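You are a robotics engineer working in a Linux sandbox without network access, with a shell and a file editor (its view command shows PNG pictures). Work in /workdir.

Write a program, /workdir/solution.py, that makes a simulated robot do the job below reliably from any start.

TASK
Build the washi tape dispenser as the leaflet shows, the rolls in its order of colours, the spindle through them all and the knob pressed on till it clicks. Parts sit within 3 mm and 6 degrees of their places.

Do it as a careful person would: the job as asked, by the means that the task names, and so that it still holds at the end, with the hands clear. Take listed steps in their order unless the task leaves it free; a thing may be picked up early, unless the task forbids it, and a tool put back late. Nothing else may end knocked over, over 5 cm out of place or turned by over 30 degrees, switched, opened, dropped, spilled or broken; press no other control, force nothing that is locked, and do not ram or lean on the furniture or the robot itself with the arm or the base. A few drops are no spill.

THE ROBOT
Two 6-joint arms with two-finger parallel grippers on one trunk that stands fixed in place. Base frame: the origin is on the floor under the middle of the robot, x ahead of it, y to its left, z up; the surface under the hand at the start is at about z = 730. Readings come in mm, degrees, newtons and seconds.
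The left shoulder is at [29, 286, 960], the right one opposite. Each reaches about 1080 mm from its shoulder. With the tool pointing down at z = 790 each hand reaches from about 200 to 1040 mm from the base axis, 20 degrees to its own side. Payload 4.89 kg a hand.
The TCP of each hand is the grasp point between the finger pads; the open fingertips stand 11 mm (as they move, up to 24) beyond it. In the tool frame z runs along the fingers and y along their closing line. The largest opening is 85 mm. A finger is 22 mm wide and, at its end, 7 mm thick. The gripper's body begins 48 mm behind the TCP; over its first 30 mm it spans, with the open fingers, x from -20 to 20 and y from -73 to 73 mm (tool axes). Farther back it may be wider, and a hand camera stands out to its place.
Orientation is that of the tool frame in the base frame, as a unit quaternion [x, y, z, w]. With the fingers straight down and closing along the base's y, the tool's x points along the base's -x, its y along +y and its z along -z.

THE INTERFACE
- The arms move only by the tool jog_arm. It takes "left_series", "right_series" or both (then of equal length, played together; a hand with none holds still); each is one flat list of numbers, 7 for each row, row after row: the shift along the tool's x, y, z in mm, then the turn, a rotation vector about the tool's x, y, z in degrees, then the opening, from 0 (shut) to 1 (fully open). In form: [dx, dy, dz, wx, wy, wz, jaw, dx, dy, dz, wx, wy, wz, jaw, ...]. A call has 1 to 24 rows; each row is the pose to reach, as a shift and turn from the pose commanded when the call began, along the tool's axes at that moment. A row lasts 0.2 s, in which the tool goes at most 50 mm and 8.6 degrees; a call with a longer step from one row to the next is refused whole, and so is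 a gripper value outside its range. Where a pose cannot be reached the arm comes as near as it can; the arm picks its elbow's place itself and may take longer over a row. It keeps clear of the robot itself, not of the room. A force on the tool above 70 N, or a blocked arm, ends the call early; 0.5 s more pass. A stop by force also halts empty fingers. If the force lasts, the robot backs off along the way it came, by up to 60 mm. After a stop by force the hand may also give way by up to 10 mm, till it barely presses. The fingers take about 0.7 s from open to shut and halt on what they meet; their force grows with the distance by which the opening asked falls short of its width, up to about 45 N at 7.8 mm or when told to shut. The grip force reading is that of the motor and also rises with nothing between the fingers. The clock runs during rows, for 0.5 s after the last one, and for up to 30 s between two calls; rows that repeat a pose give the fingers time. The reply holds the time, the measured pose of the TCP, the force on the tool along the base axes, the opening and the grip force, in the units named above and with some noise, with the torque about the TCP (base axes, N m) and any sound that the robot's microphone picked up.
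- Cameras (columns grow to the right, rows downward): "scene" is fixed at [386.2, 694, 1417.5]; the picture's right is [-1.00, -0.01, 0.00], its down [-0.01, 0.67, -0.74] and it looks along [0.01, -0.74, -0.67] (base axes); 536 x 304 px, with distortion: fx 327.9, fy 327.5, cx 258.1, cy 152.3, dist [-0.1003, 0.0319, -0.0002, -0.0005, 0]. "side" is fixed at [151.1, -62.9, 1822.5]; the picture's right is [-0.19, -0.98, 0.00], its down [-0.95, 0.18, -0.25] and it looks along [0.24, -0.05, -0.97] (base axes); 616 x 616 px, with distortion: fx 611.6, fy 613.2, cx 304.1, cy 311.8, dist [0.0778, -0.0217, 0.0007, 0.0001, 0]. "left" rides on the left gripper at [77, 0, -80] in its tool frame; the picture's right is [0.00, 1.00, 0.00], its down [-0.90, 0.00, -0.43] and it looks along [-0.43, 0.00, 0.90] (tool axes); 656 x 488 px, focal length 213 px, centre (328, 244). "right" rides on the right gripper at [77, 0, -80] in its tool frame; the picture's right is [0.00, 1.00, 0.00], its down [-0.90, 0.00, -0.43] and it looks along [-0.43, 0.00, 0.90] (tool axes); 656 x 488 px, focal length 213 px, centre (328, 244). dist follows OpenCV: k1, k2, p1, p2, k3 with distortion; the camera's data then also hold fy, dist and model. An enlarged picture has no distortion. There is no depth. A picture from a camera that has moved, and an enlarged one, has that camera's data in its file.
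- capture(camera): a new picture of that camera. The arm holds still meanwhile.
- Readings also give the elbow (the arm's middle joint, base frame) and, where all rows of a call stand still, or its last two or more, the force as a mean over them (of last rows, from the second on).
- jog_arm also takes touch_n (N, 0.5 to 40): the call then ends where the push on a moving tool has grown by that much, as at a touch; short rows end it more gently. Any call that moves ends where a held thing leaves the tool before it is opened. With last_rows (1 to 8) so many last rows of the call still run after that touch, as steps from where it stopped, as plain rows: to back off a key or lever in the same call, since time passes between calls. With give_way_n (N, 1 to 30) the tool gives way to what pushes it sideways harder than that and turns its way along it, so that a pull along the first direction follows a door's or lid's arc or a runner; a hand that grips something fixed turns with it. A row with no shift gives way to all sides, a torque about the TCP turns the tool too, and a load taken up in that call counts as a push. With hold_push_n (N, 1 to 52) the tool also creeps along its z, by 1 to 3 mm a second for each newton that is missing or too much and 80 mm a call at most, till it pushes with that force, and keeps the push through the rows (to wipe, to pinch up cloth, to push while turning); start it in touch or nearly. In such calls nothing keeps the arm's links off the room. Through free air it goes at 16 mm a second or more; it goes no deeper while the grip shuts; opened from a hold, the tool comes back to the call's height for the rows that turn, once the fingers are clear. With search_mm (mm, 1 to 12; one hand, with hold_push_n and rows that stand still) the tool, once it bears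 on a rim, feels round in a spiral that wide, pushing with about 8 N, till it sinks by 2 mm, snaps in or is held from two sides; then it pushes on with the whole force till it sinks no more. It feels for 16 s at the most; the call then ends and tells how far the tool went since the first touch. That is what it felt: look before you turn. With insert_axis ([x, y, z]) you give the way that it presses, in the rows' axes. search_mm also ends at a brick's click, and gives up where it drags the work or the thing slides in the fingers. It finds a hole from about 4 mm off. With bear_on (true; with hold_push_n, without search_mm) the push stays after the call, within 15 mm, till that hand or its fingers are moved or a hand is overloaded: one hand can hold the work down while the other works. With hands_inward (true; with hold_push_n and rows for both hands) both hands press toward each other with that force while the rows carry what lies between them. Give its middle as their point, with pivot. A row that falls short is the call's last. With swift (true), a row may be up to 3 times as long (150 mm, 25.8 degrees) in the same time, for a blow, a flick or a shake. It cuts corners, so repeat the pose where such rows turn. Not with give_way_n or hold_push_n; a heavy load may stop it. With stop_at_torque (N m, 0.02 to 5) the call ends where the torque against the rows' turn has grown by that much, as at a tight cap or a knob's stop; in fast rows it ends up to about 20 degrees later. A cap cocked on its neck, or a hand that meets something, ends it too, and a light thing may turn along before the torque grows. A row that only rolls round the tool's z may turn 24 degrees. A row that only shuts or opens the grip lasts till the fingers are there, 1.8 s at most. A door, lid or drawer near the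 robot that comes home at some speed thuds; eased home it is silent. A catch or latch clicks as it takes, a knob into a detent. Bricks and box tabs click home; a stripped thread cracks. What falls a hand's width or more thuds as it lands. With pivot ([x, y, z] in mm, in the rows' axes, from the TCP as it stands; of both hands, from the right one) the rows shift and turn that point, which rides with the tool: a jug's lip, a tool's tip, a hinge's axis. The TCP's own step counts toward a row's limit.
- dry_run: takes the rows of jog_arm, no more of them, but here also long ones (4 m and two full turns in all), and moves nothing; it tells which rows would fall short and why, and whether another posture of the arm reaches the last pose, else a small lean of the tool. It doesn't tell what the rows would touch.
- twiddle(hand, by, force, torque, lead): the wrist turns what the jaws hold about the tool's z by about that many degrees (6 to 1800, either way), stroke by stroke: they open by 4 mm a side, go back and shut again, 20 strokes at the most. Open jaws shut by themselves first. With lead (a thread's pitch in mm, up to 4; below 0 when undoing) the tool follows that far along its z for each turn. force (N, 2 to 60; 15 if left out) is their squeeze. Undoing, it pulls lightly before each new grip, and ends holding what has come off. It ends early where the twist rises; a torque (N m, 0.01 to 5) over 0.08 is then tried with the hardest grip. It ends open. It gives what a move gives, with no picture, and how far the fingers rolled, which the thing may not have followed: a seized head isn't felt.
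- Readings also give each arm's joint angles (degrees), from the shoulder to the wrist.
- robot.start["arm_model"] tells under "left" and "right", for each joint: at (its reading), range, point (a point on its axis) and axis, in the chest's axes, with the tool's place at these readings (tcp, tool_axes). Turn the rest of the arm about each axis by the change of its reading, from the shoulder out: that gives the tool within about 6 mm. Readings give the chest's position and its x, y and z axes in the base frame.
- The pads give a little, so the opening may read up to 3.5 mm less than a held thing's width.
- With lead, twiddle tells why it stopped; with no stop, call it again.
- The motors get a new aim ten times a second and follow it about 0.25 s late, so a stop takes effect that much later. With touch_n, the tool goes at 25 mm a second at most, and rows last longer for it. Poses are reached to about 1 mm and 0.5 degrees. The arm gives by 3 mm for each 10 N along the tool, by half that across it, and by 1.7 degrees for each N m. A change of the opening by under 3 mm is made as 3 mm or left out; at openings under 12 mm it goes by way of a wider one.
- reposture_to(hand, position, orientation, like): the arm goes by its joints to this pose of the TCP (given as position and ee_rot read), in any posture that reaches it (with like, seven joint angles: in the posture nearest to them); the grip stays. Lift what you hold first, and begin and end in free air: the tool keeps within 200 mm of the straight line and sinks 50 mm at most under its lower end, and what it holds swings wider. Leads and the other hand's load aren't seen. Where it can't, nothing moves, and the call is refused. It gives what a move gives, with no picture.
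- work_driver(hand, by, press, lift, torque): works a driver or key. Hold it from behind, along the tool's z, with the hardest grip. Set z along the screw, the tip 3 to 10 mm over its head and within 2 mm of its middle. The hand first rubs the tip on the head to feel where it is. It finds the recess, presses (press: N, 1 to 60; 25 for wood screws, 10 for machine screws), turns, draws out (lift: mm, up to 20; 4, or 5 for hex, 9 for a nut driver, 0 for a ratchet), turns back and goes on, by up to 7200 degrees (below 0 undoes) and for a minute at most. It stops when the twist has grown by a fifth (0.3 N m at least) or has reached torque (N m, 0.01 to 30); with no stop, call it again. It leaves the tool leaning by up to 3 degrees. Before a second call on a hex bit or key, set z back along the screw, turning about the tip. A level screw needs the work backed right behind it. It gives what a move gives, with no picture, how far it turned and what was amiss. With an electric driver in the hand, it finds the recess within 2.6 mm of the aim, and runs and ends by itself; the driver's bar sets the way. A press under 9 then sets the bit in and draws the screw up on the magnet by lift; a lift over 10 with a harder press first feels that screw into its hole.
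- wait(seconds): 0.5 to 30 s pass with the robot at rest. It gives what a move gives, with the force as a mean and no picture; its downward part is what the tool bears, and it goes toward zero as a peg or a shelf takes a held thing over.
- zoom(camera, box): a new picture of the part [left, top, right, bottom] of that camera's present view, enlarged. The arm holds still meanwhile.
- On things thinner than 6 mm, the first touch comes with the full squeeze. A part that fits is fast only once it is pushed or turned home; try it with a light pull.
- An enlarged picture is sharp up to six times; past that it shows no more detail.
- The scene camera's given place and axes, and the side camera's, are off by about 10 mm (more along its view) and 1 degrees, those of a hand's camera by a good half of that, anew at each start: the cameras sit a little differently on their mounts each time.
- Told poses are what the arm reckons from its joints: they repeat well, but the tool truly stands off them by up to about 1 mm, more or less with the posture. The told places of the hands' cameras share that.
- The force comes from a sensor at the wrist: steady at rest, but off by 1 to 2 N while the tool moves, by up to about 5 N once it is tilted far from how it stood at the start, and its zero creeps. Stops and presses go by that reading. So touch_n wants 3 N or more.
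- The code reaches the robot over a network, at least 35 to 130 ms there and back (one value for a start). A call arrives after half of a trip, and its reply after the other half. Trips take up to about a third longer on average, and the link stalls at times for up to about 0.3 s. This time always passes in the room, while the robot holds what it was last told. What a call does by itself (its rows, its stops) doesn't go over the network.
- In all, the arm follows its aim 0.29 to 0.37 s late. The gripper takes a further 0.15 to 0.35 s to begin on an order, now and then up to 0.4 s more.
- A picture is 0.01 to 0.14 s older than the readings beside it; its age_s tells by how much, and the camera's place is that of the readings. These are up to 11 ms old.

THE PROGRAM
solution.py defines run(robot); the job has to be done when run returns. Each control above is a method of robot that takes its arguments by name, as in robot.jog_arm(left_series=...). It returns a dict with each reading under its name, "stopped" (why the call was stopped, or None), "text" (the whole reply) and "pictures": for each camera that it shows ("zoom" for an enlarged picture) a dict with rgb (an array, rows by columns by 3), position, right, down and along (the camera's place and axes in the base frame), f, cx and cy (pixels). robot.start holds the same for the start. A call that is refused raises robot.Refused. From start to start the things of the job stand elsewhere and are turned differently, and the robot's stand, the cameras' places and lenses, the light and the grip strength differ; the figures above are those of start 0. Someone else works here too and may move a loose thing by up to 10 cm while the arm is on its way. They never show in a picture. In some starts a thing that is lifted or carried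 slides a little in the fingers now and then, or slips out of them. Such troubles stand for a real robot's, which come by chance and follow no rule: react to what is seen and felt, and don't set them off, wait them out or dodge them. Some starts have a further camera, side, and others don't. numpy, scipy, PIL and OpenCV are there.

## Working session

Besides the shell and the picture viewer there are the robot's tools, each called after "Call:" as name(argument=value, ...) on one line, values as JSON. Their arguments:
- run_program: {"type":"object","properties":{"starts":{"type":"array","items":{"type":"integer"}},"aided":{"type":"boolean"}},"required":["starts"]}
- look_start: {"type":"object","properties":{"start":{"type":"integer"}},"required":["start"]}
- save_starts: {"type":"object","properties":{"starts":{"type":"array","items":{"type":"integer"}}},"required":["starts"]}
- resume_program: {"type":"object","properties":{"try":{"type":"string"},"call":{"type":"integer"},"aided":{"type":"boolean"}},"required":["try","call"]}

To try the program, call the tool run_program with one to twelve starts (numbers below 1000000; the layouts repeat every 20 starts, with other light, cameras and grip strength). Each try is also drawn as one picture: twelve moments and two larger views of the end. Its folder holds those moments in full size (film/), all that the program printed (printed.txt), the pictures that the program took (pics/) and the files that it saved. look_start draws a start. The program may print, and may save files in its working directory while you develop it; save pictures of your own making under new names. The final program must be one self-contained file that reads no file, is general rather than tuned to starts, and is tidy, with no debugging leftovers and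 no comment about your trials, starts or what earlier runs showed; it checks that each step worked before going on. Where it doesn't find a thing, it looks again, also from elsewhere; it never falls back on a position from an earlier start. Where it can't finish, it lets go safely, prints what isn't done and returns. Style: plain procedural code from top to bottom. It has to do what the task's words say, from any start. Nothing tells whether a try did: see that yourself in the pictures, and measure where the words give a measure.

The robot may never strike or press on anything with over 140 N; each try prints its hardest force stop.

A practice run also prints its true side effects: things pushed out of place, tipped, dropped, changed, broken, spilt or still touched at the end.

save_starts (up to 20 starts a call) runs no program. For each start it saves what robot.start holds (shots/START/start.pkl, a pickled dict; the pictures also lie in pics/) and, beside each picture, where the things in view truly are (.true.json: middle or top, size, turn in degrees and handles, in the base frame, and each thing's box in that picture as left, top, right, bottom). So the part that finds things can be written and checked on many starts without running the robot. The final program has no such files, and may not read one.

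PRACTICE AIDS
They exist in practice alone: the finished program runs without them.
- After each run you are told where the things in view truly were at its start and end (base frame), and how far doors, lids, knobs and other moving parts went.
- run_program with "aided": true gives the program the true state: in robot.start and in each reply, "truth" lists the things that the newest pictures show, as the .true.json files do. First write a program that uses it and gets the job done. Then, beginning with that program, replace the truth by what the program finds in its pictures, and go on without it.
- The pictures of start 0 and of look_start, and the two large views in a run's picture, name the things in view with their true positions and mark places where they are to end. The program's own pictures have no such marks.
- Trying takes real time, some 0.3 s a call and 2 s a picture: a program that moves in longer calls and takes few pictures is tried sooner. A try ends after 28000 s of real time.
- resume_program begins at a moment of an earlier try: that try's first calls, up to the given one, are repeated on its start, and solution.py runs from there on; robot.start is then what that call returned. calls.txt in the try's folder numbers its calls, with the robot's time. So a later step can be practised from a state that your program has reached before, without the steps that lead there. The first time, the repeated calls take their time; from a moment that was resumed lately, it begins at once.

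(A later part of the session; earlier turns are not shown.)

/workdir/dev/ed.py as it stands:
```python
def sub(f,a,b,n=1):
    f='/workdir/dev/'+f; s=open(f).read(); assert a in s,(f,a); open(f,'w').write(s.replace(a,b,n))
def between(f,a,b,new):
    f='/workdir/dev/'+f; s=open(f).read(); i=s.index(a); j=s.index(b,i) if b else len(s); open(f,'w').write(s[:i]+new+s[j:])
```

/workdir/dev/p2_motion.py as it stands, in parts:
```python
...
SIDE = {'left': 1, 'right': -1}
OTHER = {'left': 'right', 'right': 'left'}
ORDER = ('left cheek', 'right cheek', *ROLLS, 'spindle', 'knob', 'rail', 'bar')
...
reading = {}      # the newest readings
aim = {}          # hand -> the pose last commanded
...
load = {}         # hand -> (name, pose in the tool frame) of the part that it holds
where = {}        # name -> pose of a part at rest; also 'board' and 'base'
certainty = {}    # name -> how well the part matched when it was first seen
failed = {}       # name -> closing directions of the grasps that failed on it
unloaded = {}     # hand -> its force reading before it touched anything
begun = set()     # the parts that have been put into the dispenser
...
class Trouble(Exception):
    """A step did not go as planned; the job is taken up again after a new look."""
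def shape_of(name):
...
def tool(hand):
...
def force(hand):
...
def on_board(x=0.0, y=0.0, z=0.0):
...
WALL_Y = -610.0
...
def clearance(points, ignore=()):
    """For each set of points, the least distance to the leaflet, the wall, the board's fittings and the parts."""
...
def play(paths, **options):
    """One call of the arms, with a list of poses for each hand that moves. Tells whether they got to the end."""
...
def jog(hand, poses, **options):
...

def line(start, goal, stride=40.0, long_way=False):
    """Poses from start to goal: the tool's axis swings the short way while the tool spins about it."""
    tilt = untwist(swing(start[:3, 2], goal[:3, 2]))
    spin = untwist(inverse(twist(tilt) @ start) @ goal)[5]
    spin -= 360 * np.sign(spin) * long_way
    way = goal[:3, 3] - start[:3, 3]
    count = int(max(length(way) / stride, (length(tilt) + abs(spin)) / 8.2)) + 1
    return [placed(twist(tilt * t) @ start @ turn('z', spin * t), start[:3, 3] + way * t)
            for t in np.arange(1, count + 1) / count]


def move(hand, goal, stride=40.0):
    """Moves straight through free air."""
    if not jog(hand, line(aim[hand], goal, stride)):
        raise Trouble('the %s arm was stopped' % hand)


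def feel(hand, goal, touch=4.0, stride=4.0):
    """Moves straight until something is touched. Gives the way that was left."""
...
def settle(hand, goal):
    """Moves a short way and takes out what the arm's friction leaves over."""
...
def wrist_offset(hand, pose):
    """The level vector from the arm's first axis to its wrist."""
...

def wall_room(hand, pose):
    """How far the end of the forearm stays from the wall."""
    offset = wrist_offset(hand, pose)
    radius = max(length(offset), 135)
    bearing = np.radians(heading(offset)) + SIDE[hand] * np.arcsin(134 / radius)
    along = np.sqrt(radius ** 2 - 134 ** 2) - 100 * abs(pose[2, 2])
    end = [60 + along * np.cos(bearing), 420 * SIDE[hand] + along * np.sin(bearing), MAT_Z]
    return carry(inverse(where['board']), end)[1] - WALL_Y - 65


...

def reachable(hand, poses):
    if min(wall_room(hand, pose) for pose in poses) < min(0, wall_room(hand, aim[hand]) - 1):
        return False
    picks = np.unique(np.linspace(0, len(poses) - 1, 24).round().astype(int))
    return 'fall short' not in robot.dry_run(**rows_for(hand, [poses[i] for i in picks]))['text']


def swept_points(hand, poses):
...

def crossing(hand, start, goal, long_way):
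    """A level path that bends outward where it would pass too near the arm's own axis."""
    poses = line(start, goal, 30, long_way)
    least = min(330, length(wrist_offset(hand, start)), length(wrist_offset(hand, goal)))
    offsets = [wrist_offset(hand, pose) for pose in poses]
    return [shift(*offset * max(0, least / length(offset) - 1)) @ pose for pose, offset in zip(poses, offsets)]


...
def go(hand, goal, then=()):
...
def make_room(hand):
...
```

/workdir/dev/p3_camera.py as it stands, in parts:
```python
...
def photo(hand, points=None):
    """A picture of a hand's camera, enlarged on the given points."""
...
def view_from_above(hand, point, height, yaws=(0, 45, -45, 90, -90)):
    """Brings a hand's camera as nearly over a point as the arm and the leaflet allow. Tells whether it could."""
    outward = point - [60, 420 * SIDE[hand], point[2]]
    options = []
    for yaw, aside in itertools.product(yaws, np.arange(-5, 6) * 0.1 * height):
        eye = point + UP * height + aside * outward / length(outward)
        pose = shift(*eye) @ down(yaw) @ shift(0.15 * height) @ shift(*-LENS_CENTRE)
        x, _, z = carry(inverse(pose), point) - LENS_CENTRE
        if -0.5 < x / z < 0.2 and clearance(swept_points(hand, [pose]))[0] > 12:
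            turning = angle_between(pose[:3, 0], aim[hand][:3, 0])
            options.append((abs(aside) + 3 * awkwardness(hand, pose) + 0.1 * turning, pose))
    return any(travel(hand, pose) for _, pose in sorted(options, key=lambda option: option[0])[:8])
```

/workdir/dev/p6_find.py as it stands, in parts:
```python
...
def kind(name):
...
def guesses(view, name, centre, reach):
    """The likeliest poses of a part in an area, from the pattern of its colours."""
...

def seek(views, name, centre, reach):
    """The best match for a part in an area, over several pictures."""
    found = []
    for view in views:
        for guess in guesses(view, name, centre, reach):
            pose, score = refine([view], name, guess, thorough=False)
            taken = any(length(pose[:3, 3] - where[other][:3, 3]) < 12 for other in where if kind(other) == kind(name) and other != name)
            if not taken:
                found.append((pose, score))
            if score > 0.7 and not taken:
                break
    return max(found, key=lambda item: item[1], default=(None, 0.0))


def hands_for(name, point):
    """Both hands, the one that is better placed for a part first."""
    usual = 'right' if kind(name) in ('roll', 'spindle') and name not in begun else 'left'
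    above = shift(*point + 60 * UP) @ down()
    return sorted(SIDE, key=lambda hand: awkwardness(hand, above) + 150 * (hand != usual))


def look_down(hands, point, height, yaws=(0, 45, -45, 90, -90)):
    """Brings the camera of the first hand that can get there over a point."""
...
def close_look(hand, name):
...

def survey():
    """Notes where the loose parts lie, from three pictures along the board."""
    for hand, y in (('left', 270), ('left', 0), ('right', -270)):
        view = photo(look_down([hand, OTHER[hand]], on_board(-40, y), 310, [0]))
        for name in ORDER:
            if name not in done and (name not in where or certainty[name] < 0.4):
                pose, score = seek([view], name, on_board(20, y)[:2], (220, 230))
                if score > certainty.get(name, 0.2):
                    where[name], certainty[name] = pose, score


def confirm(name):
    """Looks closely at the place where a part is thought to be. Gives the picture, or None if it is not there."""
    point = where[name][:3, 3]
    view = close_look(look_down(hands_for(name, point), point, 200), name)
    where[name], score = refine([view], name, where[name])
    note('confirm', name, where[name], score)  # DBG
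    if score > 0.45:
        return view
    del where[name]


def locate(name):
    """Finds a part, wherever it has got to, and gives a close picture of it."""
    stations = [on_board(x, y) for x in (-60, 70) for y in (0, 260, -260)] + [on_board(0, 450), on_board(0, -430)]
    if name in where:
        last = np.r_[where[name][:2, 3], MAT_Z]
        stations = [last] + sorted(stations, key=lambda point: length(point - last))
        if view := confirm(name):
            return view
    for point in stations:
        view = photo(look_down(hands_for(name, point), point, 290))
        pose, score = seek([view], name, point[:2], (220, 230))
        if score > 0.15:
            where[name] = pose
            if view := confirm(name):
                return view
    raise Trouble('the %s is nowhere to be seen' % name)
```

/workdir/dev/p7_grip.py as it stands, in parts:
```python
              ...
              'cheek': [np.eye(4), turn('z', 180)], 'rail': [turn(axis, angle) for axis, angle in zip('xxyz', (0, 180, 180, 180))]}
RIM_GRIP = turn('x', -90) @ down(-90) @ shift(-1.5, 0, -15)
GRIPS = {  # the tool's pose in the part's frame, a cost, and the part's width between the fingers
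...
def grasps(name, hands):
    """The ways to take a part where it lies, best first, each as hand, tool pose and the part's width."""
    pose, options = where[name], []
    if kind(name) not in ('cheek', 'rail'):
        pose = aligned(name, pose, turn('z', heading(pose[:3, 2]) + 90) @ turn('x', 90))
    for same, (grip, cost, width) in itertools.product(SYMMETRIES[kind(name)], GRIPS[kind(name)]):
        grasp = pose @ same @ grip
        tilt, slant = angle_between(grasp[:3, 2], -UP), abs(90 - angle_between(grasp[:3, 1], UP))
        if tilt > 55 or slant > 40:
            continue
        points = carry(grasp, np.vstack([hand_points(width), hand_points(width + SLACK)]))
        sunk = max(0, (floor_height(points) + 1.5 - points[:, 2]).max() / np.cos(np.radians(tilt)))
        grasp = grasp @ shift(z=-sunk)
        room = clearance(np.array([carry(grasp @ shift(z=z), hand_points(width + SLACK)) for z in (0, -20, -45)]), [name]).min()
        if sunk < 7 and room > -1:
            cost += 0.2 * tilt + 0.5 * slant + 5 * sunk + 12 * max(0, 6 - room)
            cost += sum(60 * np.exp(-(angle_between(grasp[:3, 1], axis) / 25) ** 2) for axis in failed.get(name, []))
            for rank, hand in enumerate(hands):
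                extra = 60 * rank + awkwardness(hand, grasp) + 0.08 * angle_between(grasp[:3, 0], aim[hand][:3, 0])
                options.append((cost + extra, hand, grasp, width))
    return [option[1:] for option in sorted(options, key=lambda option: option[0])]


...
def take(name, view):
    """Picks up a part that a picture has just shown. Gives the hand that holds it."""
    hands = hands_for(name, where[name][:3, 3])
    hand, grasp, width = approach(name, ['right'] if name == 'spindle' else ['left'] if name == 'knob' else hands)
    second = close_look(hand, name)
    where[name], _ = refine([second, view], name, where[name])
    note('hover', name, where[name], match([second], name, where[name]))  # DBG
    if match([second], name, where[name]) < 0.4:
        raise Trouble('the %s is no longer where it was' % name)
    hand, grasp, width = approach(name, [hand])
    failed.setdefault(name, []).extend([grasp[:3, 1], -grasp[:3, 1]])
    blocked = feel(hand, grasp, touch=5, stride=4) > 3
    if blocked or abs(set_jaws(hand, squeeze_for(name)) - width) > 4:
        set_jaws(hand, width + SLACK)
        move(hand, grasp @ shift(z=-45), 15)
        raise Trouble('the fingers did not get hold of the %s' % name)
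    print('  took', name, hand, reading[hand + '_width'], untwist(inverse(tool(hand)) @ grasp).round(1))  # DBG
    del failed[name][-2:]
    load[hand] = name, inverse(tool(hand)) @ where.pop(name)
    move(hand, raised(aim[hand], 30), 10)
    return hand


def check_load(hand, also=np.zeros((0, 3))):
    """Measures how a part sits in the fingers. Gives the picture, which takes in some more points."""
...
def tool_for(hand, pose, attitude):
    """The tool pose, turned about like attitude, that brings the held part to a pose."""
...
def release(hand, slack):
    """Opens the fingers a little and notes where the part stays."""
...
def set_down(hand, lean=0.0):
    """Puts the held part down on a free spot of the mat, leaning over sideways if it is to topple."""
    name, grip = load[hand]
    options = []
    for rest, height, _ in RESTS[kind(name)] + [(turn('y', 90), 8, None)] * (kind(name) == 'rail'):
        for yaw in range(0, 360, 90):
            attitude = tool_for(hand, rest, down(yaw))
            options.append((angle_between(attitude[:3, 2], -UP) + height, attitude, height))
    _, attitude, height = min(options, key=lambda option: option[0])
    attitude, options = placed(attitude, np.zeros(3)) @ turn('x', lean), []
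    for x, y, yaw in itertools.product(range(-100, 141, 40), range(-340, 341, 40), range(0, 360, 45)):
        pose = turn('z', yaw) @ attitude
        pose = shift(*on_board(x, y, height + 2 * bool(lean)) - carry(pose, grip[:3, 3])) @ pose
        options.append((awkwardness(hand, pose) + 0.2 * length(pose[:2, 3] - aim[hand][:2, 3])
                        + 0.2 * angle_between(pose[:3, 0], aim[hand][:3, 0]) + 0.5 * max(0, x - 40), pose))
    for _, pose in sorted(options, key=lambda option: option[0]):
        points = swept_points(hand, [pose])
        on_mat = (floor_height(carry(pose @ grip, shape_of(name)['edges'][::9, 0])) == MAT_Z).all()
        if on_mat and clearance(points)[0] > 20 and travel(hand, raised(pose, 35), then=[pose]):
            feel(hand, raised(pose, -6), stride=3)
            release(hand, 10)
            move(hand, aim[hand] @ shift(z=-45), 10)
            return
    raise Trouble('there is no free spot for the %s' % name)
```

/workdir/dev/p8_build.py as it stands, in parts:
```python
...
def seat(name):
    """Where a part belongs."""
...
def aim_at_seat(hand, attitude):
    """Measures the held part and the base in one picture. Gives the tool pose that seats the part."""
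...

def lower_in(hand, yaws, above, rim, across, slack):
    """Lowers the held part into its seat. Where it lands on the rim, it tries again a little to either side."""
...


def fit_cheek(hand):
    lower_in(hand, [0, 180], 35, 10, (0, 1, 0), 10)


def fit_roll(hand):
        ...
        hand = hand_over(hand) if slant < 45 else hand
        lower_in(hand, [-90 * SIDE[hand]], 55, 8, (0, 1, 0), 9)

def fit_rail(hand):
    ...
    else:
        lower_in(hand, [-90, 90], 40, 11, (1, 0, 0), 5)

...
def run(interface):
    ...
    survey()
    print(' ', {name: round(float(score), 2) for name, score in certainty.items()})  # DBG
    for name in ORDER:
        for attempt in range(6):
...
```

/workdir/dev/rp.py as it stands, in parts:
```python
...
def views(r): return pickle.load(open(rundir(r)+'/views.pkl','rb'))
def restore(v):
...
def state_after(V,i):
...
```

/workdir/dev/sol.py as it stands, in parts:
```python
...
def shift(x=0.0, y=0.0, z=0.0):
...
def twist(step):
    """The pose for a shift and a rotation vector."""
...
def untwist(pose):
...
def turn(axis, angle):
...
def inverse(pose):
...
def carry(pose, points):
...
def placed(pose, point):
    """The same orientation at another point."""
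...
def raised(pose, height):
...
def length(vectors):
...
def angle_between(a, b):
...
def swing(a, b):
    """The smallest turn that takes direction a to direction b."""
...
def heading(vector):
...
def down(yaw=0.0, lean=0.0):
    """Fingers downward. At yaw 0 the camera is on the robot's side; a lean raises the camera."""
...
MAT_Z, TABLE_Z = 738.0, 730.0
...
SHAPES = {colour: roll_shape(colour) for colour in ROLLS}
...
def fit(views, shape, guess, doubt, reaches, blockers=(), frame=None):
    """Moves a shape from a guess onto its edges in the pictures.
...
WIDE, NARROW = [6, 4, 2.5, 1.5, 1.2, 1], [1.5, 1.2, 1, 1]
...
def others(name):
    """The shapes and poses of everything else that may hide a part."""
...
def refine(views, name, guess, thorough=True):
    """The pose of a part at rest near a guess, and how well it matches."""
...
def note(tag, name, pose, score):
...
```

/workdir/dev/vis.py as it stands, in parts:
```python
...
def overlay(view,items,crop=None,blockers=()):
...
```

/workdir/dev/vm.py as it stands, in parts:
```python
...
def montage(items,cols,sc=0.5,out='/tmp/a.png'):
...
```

```bash
cd /workdir && cat > dev/calls.py <<'E'
import sys; sys.path.insert(0,'/workdir/dev')
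import pickle,glob,numpy as np
r=sys.argv[1]; d=r if '/' in r else sorted(glob.glob('/workdir/runs/*_start%s'%r))[-1]
L=pickle.load(open(d+'/log.pkl','rb')); a=int(sys.argv[2]); b=int(sys.argv[3]) if len(sys.argv)>3 else None
for i,(n,k,r) in list(enumerate(L))[a:b]:
    hs=[h for h in('left','right') if h+'_series' in k]
    if n=='dry_run': print(i,'dry',r.get('text',r)[:330].replace('\n','|').replace('would fall short: row','').replace(', ',','))
    elif n=='jog_arm':
        print(i,r.get('time'),*[(h[0],len(k[h+'_series'])//7,r[h+'_position'],r[h+'_wrist_force'],r[h+'_width'],[round(x) for x in r[h+'_joint angles']]) for h in hs],{x:y for x,y in k.items() if 'series' not in x},(r['stopped'] or '')[:70])
    else: print(i,n)
E
python3 dev/calls.py 3 -16; python3 dev/calls.py 0 -6
```

```text
175 dry left hand  9,10,11,12,13,14,15,16,17,18,19 (row 9: joint 6 at its end (1 is at the shoulder); short by 4.0 mm and 7.0 degrees; another posture of the arm reaches the last pose)
176 dry left hand  20,21,22,23,24 (row 20: joint 6 at its end (1 is at the shoulder); short by 2.0 mm and 128.0 degrees; another posture of the arm reaches the last pose)
177 dry left hand  9,10,11,12,13,14,15,16,17,18,19,20,21,22,23,24 (row 9: joint 6 at its end (1 is at the shoulder); short by 3.0 mm and 8.0 degrees; another posture of the arm reaches the last pose)
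178 dry left hand  24 (row 24: joint 6 at its end (1 is at the shoulder); short by 3.0 mm and 133.0 degrees; another posture of the arm reaches the last pose)
179 dry left hand  9,10,11,12,13,14,15,16,17,18,19 (row 9: joint 6 at its end (1 is at the shoulder); short by 3.0 mm and 7.0 degrees; another posture of the arm reaches the last pose)
180 dry left hand  20,21,22,23,24 (row 20: joint 6 at its end (1 is at the shoulder); short by 2.0 mm and 127.0 degrees; another posture of the arm reaches the last pose)
181 dry left hand  9,10,11,12,13,14,15,16,17,18,19 (row 9: joint 6 at its end (1 is at the shoulder); short by 5.0 mm and 7.0 degrees; another posture of the arm reaches the last pose)
182 dry left hand  20,21,22,23,24 (row 20: joint 6 at its end (1 is at the shoulder); short by 2.0 mm and 129.0 degrees; another posture of the arm reaches the last pose)
183 dry left hand  9,10,11,12,13,14,15,16,17,18,19,20,21,22,23,24 (row 9: joint 6 at its end (1 is at the shoulder); short by 3.0 mm and 8.0 degrees; another posture of the arm reaches the last pose)
184 dry left hand  24 (row 24: joint 6 at its end (1 is at the shoulder); short by 3.0 mm and 133.0 degrees; another posture of the arm reaches the last pose)
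185 dry left hand  9,10,11,12,13,14,15,16,17,18,19,20,21,22,23,24 (row 9: joint 6 at its end (1 is at the shoulder); short by 3.0 mm and 8.0 degrees; another posture of the arm reaches the last pose)
186 dry left hand  24 (row 24: joint 6 at its end (1 is at the shoulder); short by 2.0 mm and 132.0 degrees; another posture of the arm reaches the last pose)
187 dry left hand  9,10,11,12,13,14,15,16,17,18,19,20,21,22,23,24 (row 9: joint 6 at its end (1 is at the shoulder); short by 13.0 mm and 5.0 degrees; another posture of the arm reaches the last pose)
188 dry left hand  24 (row 24: joint 6 at its end (1 is at the shoulder); short by 11.0 mm and 169.0 degrees; another posture of the arm reaches the last pose)
189 dry left hand  9,10,11,12,13,14,15,16,17,18,19,20,21,22,23,24 (row 9: joint 6 at its end (1 is at the shoulder); short by 13.0 mm and 5.0 degrees; another posture of the arm reaches the last pose)
190 dry left hand  24 (row 24: joint 6 at its end (1 is at the shoulder); short by 11.0 mm and 169.0 degrees; another posture of the arm reaches the last pose)
385 dry every row is in reach
386 465.8 ('l', 20, [283.9, 210.1, 880.9], [-0.7, 0.8, -1.0], 57.0, [26, 8, 0, 122, 92, 100, -141]) {} 
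387 468.3 ('l', 9, [281.4, 213.0, 802.1], [-0.4, 0.9, -0.4], 57.0, [26, 23, 0, 121, 96, 101, -170]) {} 
388 zoom
389 dry left hand  5,6,7,8,9,10,11,12,13,14,15,16,17,18,19,20,21,22,23,24 (row 5: joint 6 at its end (1 is at the shoulder); short by 7.0 mm and 8.0 degrees; another posture of the arm reaches the last pose)
390 dry left hand  22,23,24 (row 22: joint 6 at its end (1 is at the shoulder); short by 4.0 mm and 178.0 degrees; another posture of the arm reaches the last pose)
```

```bash
cd /workdir && python3 dev/rp.py 0 && cat > /tmp/t.py <<'E'
import sys; sys.path.insert(0,'/workdir/dev')
from rp import *
V=views(0); it=[]
for i,n in ((33,'orange'),(34,'orange'),(36,'orange'),(37,'orange')):
    v=restore(V[i]); st=state_after(V,i)
    if n in sol.where: p=refine([v],n,sol.where[n])[0]
    else:
        h=v['hand']; p=fit([v],SHAPES[n],tool(h)@sol.load[h][1],[4,1,4,1,6,1],WIDE,others(n),tool(h))
    it.append((i,overlay(v,[(SHAPES[n],p)],25,others(n))))
montage(it,2,1.15)
E
python3 /tmp/t.py
```

```text
0:run 1:run 2:get_bearings 3:get_bearings 4:get_bearings 5:get_bearings 6:get_bearings 7:get_bearings 8:get_bearings 9:get_bearings 10:run 11:run 12:run 13:confirm 14:take 15:aim_at_seat 16:confirm 17:confirm 18:take 19:aim_at_seat 20:aim_at_seat 21:aim_at_seat 22:aim_at_seat 23:confirm 24:confirm 25:take 26:confirm 27:take 28:hand_over 29:fit_roll 30:aim_at_seat 31:confirm 32:confirm 33:take 34:hand_over 35:fit_roll 36:aim_at_seat 37:confirm 38:confirm 39:take 40:confirm 41:take 42:confirm 43:take 44:confirm 45:advance 46:confirm 47:advance 48:confirm 49:advance 50:confirm 51:take 52:confirm 53:take 54:confirm 55:take
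```

View /tmp/a.png

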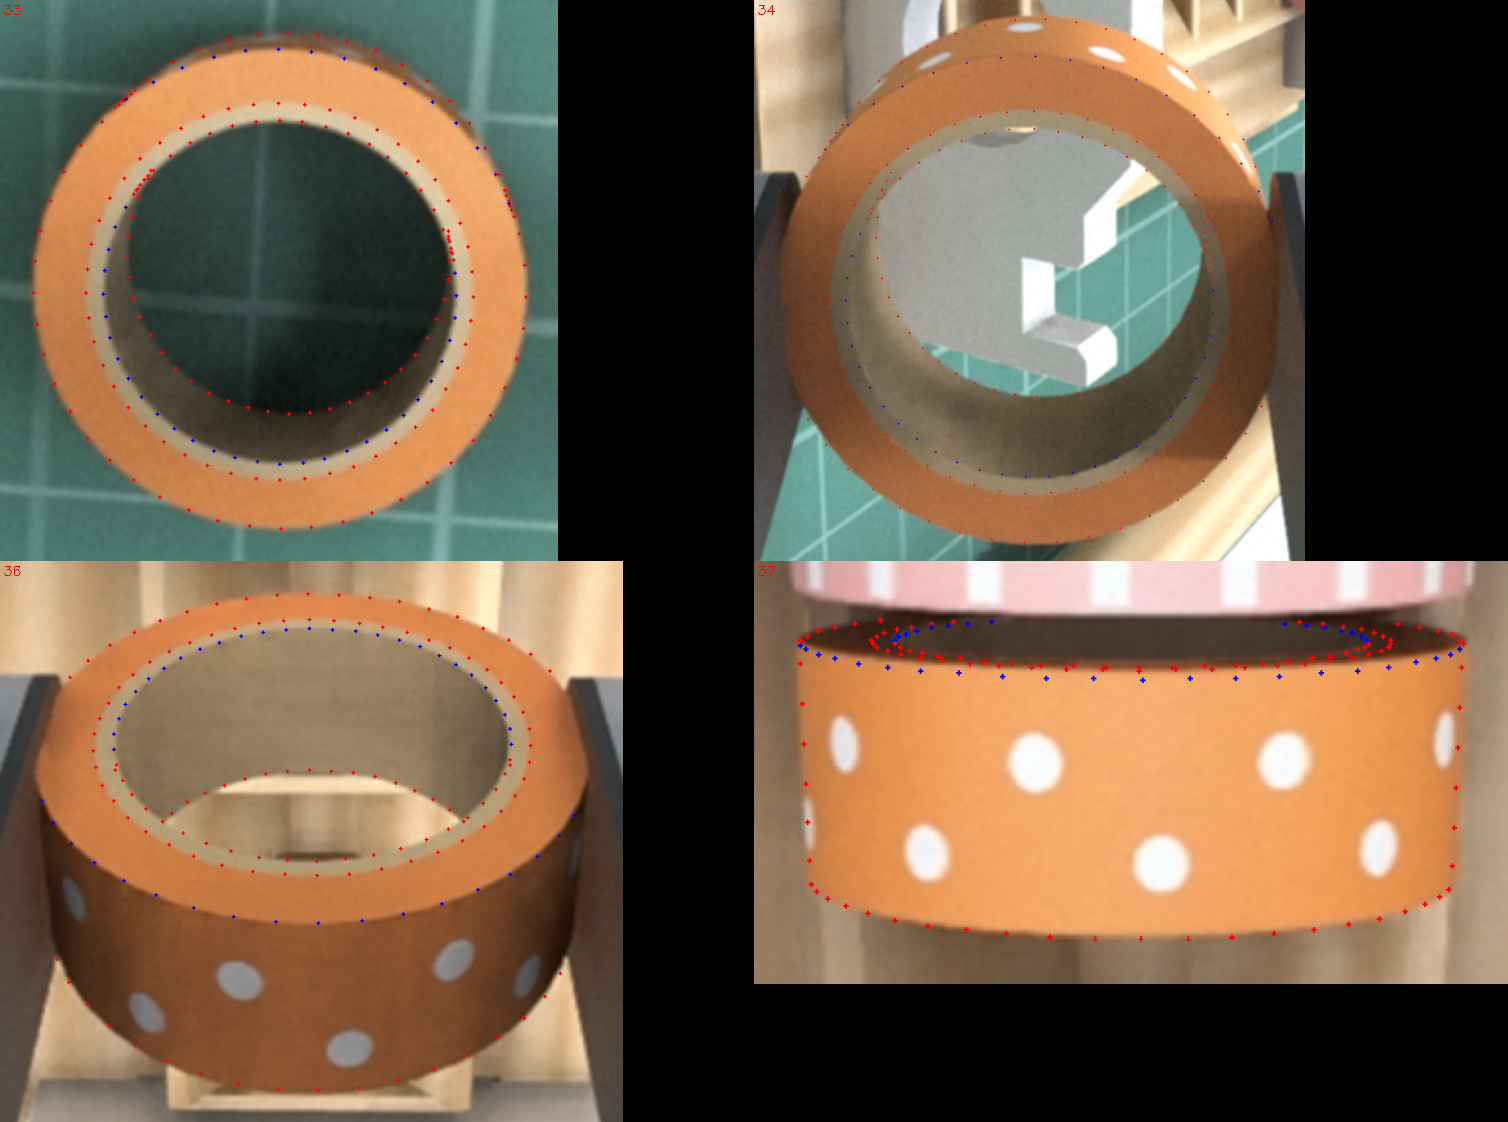

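```bash
cd /workdir/dev && python3 - <<'E'
from ed import *
between('p2_motion.py','def line(','def move(','''def between(start, goal, count):
    """Poses from start to goal: the tool's axis swings the short way while the tool spins about it."""
    tilt = untwist(swing(start[:3, 2], goal[:3, 2]))
    spin = untwist(inverse(twist(tilt) @ start) @ goal)[5]
    return [placed(twist(tilt * t) @ start @ turn('z', spin * t), start[:3, 3] * (1 - t) + goal[:3, 3] * t)
            for t in np.arange(1, count + 1) / count]


def line(start, goal, stride=40.0):
    step = untwist(inverse(start) @ goal)
    return between(start, goal, int(max(length(step[:3]) / stride, length(step[3:]) / 7)) + 1)


''')
between('p2_motion.py','def wall_room','def reachable','''def arm_plane(hand, pose):
    """The turn of the upright plane in which the arm bends, and how far out in it the wrist is."""
    offset = wrist_offset(hand, pose)
    radius = max(length(offset), 135)
    return turn('z', heading(offset) + SIDE[hand] * np.degrees(np.arcsin(134 / radius))), np.sqrt(radius ** 2 - 134 ** 2)


def wrist_turn(hand, pose):
    """The angle of the arm's last joint."""
    return heading(np.cross(arm_plane(hand, pose)[0][:3, 1], pose[:3, 2]) @ pose[:3, :3])


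def wall_room(hand, pose):
    """How far the end of the forearm stays from the wall."""
    plane, out = arm_plane(hand, pose)
    end = carry(plane, [out - 100 * abs(pose[2, 2]), 0, 0]) + [60, 420 * SIDE[hand], MAT_Z]
    return carry(inverse(where['board']), end)[1] - WALL_Y - 65


def awkwardness(hand, pose):
    """A cost that grows near the wall, near either shoulder, and near the limits of reach and of the last joint."""
    radius, turned = length(wrist_offset(hand, pose)), abs(wrist_turn(hand, pose))
    excess = [320 - radius, 2 * (280 - radius), radius - 870, 2 * (radius - 910), turned - 120, 5 * (turned - 160),
              2 * (400 - length(wrist_offset(OTHER[hand], pose))), 25 - wall_room(hand, pose)]
    return np.maximum(excess, 0).sum()


def effort(hand, pose):
    return awkwardness(hand, pose) + 0.08 * abs(wrist_turn(hand, pose) - wrist_turn(hand, aim[hand]))


''')
between('p2_motion.py','def crossing','def go(','''def crossing(hand, start, goal):
    """A level path that keeps away from the arm's own axis and turns the last joint evenly."""
    least = min(330, length(wrist_offset(hand, start)), length(wrist_offset(hand, goal)))
    count = len(line(start, goal))
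    while True:
        poses = []
        turns = np.linspace(wrist_turn(hand, start), wrist_turn(hand, goal), count + 1)[1:]
        for pose, turned in zip(between(start, goal, count), turns):
            offset = wrist_offset(hand, pose)
            pose = shift(*offset * max(0, least / length(offset) - 1)) @ pose
            poses.append(pose @ turn('z', wrist_turn(hand, pose) - turned))
        steps = np.array([untwist(inverse(a) @ b) for a, b in zip([start] + poses, poses)])
        if length(steps[:, :3]).max() < 45 and length(steps[:, 3:]).max() < 8.4:
            return poses
        count += 1 + count // 5


def travel(hand, goal, then=()):
    """Goes up, across and down to a pose, as low as is safe. Where it can't, it stays and says so."""
    start = aim[hand]
    for height in max(start[2, 3], goal[2, 3]) + np.array([0, 20, 40, 70, 110, 170, 260]):
        above_start, above_goal = raised(start, height - start[2, 3]), raised(goal, height - goal[2, 3])
        across = crossing(hand, above_start, above_goal)
        points = swept_points(hand, across)
        if points[..., 2].min() > MAT_Z + 24 and clearance(points).min() > 10:
            path = line(start, above_start) * bool(height > start[2, 3] + 1) + across
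            path += line(above_goal, goal, 25) * bool(height > goal[2, 3] + 1)
            if not reachable(hand, path + list(then)):
                return False
            if not jog(hand, path):
                raise Trouble('the %s arm was stopped on its way' % hand)
            return True
    return False


''')
sub('p3_camera.py','''            turning = angle_between(pose[:3, 0], aim[hand][:3, 0])
            options.append((abs(aside) + 3 * awkwardness(hand, pose) + 0.1 * turning, pose))
''','''            options.append((abs(aside) + 2 * effort(hand, pose), pose))
''')
sub('p7_grip.py','''            for rank, hand in enumerate(hands):
                extra = 60 * rank + awkwardness(hand, grasp) + 0.08 * angle_between(grasp[:3, 0], aim[hand][:3, 0])
                options.append((cost + extra, hand, grasp, width))
''','''            options += [(cost + 60 * rank + effort(hand, grasp), hand, grasp, width) for rank, hand in enumerate(hands)]
''')
sub('p7_grip.py','''        options.append((awkwardness(hand, pose) + 0.2 * length(pose[:2, 3] - aim[hand][:2, 3])
                        + 0.2 * angle_between(pose[:3, 0], aim[hand][:3, 0]) + 0.5 * max(0, x - 40), pose))
''','''        options.append((effort(hand, pose) + 0.2 * length(pose[:2, 3] - aim[hand][:2, 3]) + 0.5 * max(0, x - 40), pose))
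''')
sub('p7_grip.py',"shift(-1.5, 0, -15)","shift(-2, 0, -13.5)")
sub('p7_grip.py','''        raise Trouble('the %s is no longer where it was' % name)
''','''        mistaken.append((name, where[name]))
        raise Trouble('the %s is no longer where it was' % name)
''')
sub('p2_motion.py',"certainty = {}    # name -> how well the part matched when it was first seen\n","mistaken = []     # names and poses that a second look did not bear out\n")
between('p6_find.py','def seek(','def hands_for','''def plausibility(name, pose):
    """Less than 1 for a rare way of lying, for a place that proved wrong and for one that something else takes up."""
    rare = kind(name) in ('roll', 'knob') and abs(pose[2, 2]) < 0.6 and name not in begun
    wrong = any(name == other and length(pose[:3, 3] - place[:3, 3]) < 25 for other, place in mistaken)
    taken = np.mean(clearance(carry(pose, shape_of(name)['faces'][::7, :1]), [name]) < -1) > 0.04
    twin = any(length(pose[:3, 3] - where[other][:3, 3]) < 12 for other in ORDER if other in where and other != name)
    return 0.6 ** rare * 0.7 ** wrong * 0.6 ** (taken and name not in begun) * 0.3 ** twin


def seek(view, name, centre, reach):
    """The best match for a part in an area."""
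    found = [(None, 0.0)]
    for guess in guesses(view, name, centre, reach):
        pose, score = refine([view], name, guess, thorough=False)
        found.append((pose, score * plausibility(name, pose)))
        if found[-1][1] > 0.6:
            break
    return max(found, key=lambda item: item[1])


''')
between('p6_find.py','def survey(',None,'''def survey():
    """Notes where the loose parts lie, from three pictures along the board."""
    views = {y: photo(look_down([hand, OTHER[hand]], on_board(-40, y), 310, [0]))
             for hand, y in (('left', 270), ('left', 0), ('right', -270))}
    for name in sorted(ORDER, key=lambda name: -shape_of(name)['radius']):
        pose, score = max((seek(view, name, on_board(20, y)[:2], (220, 230)) for y, view in views.items()), key=lambda item: item[1])
        print('  survey', name, round(score, 2), None if pose is None else pose[:3, 3].round())  # DBG
        if score > 0.15:
            where[name] = pose


def confirm(name, least):
    """Looks closely at the place where a part is thought to be. Gives the picture, or None if it is not there."""
    point = where[name][:3, 3]
    view = close_look(look_down(hands_for(name, point), point, 200), name)
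    where[name], score = refine([view], name, where[name])
    note('confirm', name, where[name], score)  # DBG
    if score * plausibility(name, where[name]) > least:
        return view
    del where[name]


def locate(name):
    """Finds a part, wherever it has got to, and gives a close picture of it."""
    stations = [on_board(x, y) for x in (-60, 70) for y in (0, 260, -260)] + [on_board(0, 450), on_board(0, -430)]
    if name in where:
        last = np.r_[where[name][:2, 3], MAT_Z]
        stations = [last] + sorted(stations, key=lambda point: length(point - last))
        if view := confirm(name, 0.4):
            return view
    for point in stations:
        view = photo(look_down(hands_for(name, point), point, 290))
        pose, score = seek(view, name, point[:2], (220, 230))
        if score > 0.12:
            where[name] = pose
            if view := confirm(name, 0.35):
                return view
    raise Trouble('the %s is nowhere to be seen' % name)


''')
sub('p8_build.py',"    print(' ', {name: round(float(score), 2) for name, score in certainty.items()})  # DBG\n","")
between('p8_build.py','def lower_in','def fit_cheek','''def has_sunk(hand):
    """Whether the held part is down in its seat."""
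    name, grip = load[hand]
    return (tool(hand) @ grip - seat(name))[2, 3] < 3.5


def lower_in(hand, yaws, above, slack):
    """Lowers the held part into its seat. Where it lands on the rim, the hand feels round for the way in."""
    name, _ = load[hand]
    make_room(hand)
    options = [tool_for(hand, seat(name), down(yaw)) for yaw in yaws]
    options.sort(key=lambda pose: awkwardness(hand, pose))
    if not any(travel(hand, raised(goal, above), then=[goal]) for goal in options):
        raise Trouble('the %s arm cannot reach the place of the %s' % (hand, name))
    attitude = aim[hand]
    for _ in range(3):
        goal = aim_at_seat(hand, attitude)
        move(hand, raised(goal, above))
        if feel(hand, raised(goal, 15), touch=5) == 0:
            settle(hand, raised(goal, 15))
            feel(hand, raised(goal, -4), stride=2)
            print('  lower', name, (tool(hand) - goal)[:3, 3].round(1), force(hand))  # DBG
        else: print('  early touch', name, (tool(hand) - goal)[:3, 3].round(1))  # DBG
        if not has_sunk(hand):
            check_load(hand)
        if not has_sunk(hand) and tool(hand)[2, 3] < goal[2, 3] + 16:
            play({hand: [aim[hand]] * 2}, hold_push_n=8, search_mm=3)
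            aim[hand] = placed(aim[hand], tool(hand)[:3, 3])
            print('  searched', name, (tool(hand) - goal)[:3, 3].round(1), force(hand))  # DBG
        if has_sunk(hand):
            release(hand, slack)
            begun.add(name)
            move(hand, raised(aim[hand], above), 10)
            return
        move(hand, raised(goal, above), 10)
    raise Trouble('the %s does not go into its place' % name)


''')
sub('p8_build.py',"lower_in(hand, [0, 180], 35, 10, (0, 1, 0), 10)","lower_in(hand, [0], 35, 10)")
sub('p8_build.py',"55, 8, (0, 1, 0), 9)","55, 9)")
sub('p8_build.py',"40, 11, (1, 0, 0), 5)","40, 5)")
sub('p7_grip.py',"hands = hands_for(name","hands = hands_for(name")
E
cd .. && python3 dev/build.py && cat > /tmp/t.py <<'E'
import sys; sys.path.insert(0,'/workdir/dev')
import pickle, sol; from sol import *
L=pickle.load(open('runs/013_start0/log.pkl','rb')); E=[]
for n,k,r in L:
    if 'left_position' in r:
        reading.update(r)
        E.append([wrist_turn('left',tool('left'))-r['left_joint angles'][6], wrist_turn('right',tool('right'))+r['right_joint angles'][6]])
print(np.abs(E).max(0))
E
python3 /tmp/t.py
```

```text
1378 lines
[0.1458099  0.15354755]
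```

Call:
run_program(starts=[0,3], aided=true)

```text
start 0: the program ran to its end; ended at 147 s after 111 calls; force stops 0; side effects: none; picture: runs/014_start0/film.png
truly, at the start (base frame, mm): white cheek middle [370.0, 100.0, 766.0], turned 0.0 degrees; white cheek middle [290.0, 100.0, 766.0], turned 0.0 degrees; pink washi roll middle [222.0, -333.0, 745.0], turned 62.0 degrees; orange washi roll middle [330.0, -347.0, 745.0], turned -132.0 degrees; yellow washi roll middle [267.0, -491.0, 745.0], turned 124.0 degrees; green washi roll middle [408.0, -489.0, 745.0], turned 144.0 degrees; teal washi roll middle [522.0, -363.0, 745.0], turned -1.0 degrees; blue washi roll middle [398.0, -284.0, 745.0], turned 2.0 degrees; purple washi roll middle [238.0, -405.0, 745.0], turned 24.0 degrees; wooden spindle middle [495.0, -116.0, 756.0], turned -81.0 degrees; gold front bar middle [250.0, 258.0, 744.0], turned -117.0 degrees; wooden back rail middle [505.0, 125.0, 751.0], turned -90.0 degrees; red end knob middle [368.0, 275.0, 746.0], turned 122.0 degrees; dispenser leaflet middle [714.0, -77.0, 863.0], turned -75.0 degrees; shut green tin middle [607.0, 375.0, 740.0], turned -85.0 degrees; shut purple tin middle [500.0, 380.0, 740.0], turned -78.0 degrees
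truly, at the end (base frame, mm): white cheek middle [406.0, 47.0, 742.0], turned -23.0 degrees; white cheek middle [365.0, -43.0, 774.0], turned 90.0 degrees; pink washi roll middle [222.0, -333.0, 745.0], turned 62.0 degrees; orange washi roll middle [330.0, -347.0, 745.0], turned -132.0 degrees; yellow washi roll middle [267.0, -491.0, 745.0], turned 124.0 degrees; green washi roll middle [408.0, -489.0, 745.0], turned 144.0 degrees; teal washi roll middle [522.0, -363.0, 745.0], turned -1.0 degrees; blue washi roll middle [398.0, -284.0, 745.0], turned 2.0 degrees; purple washi roll middle [238.0, -405.0, 745.0], turned 24.0 degrees; wooden spindle middle [495.0, -116.0, 756.0], turned -81.0 degrees; gold front bar middle [250.0, 258.0, 744.0], turned -117.0 degrees; wooden back rail middle [505.0, 125.0, 751.0], turned -90.0 degrees; red end knob middle [368.0, 275.0, 746.0], turned 122.0 degrees; shut purple tin middle [500.0, 380.0, 740.0], turned -78.0 degrees; red ribbon reel middle [500.0, -620.0, 739.0], turned -90.0 degrees; blue ribbon reel middle [595.0, -615.0, 739.0], turned -90.0 degrees
132 s: the right cheek slipped out of the fingers
139 s: no hand can get at the right cheek
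140 s: no hand can get at the right cheek
141 s: no hand can get at the right cheek
143 s: no hand can get at the right cheek
144 s: no hand can get at the right cheek
not done from here on: right cheek
end 146.9

start 3: the program ran to its end; ended at 864 s after 629 calls; force stops 0; side effects: wd spindle is still touched; picture: runs/014_start3/film.png
truly, at the start (base frame, mm): white cheek middle [370.0, 50.0, 766.0], turned 0.0 degrees; white cheek middle [290.0, 50.0, 766.0], turned 0.0 degrees; pink washi roll middle [232.0, -513.0, 745.0], turned -144.0 degrees; orange washi roll middle [229.0, -31.0, 745.0], turned 47.0 degrees; yellow washi roll middle [522.0, -324.0, 745.0], turned 173.0 degrees; green washi roll middle [308.0, -358.0, 745.0], turned -166.0 degrees; teal washi roll middle [318.0, -581.0, 743.0], turned -13.0 degrees; blue washi roll middle [425.0, -496.0, 745.0], turned 99.0 degrees; purple washi roll middle [255.0, -228.0, 745.0], turned -125.0 degrees; wooden spindle middle [495.0, -166.0, 756.0], turned -87.0 degrees; gold front bar middle [343.0, 224.0, 744.0], turned -19.0 degrees; wooden back rail middle [517.0, 161.0, 744.0], turned 110.0 degrees; red end knob middle [241.0, -109.0, 746.0], turned 92.0 degrees; red ribbon reel middle [500.0, -670.0, 739.0], turned -90.0 degrees; blue ribbon reel middle [595.0, -665.0, 739.0], turned -90.0 degrees; white ribbon reel middle [552.0, -732.0, 739.0], turned -90.0 degrees
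truly, at the end (base frame, mm): white cheek middle [366.0, -247.0, 774.0], turned -90.0 degrees; white cheek middle [365.0, -94.0, 774.0], turned 90.0 degrees; pink washi roll middle [366.0, -111.0, 779.0], turned -180.0 degrees; orange washi roll middle [366.0, -131.0, 779.0], turned 0.0 degrees; yellow washi roll middle [366.0, -151.0, 779.0], turned -180.0 degrees; green washi roll middle [366.0, -170.0, 779.0], turned -180.0 degrees; teal washi roll middle [366.0, -190.0, 779.0], turned -180.0 degrees; blue washi roll middle [366.0, -209.0, 779.0], turned -180.0 degrees; purple washi roll middle [366.0, -228.0, 779.0], turned 0.0 degrees; wooden spindle middle [381.0, -530.0, 904.0], turned 144.0 degrees; gold front bar middle [343.0, 224.0, 744.0], turned -19.0 degrees; wooden back rail middle [517.0, 161.0, 744.0], turned 110.0 degrees; red end knob middle [241.0, -109.0, 746.0], turned 92.0 degrees; red ribbon reel middle [500.0, -670.0, 739.0], turned -90.0 degrees; shut purple tin middle [500.0, 330.0, 740.0], turned -78.0 degrees; blue ribbon reel middle [595.0, -665.0, 739.0], turned -90.0 degrees
450 s: the teal is no longer where it was
511 s: the teal slipped out of the fingers
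746 s: the purple cannot be made out in the fingers
756 s: the purple cannot be made out in the fingers
803 s: the fingers did not get hold of the spindle
817 s: the fingers did not get hold of the spindle
830 s: the fingers did not get hold of the spindle
843 s: the fingers did not get hold of the spindle
857 s: the spindle cannot be made out in the fingers
859 s: the spindle cannot be made out in the fingers
not done from here on: spindle
end 863.6
```

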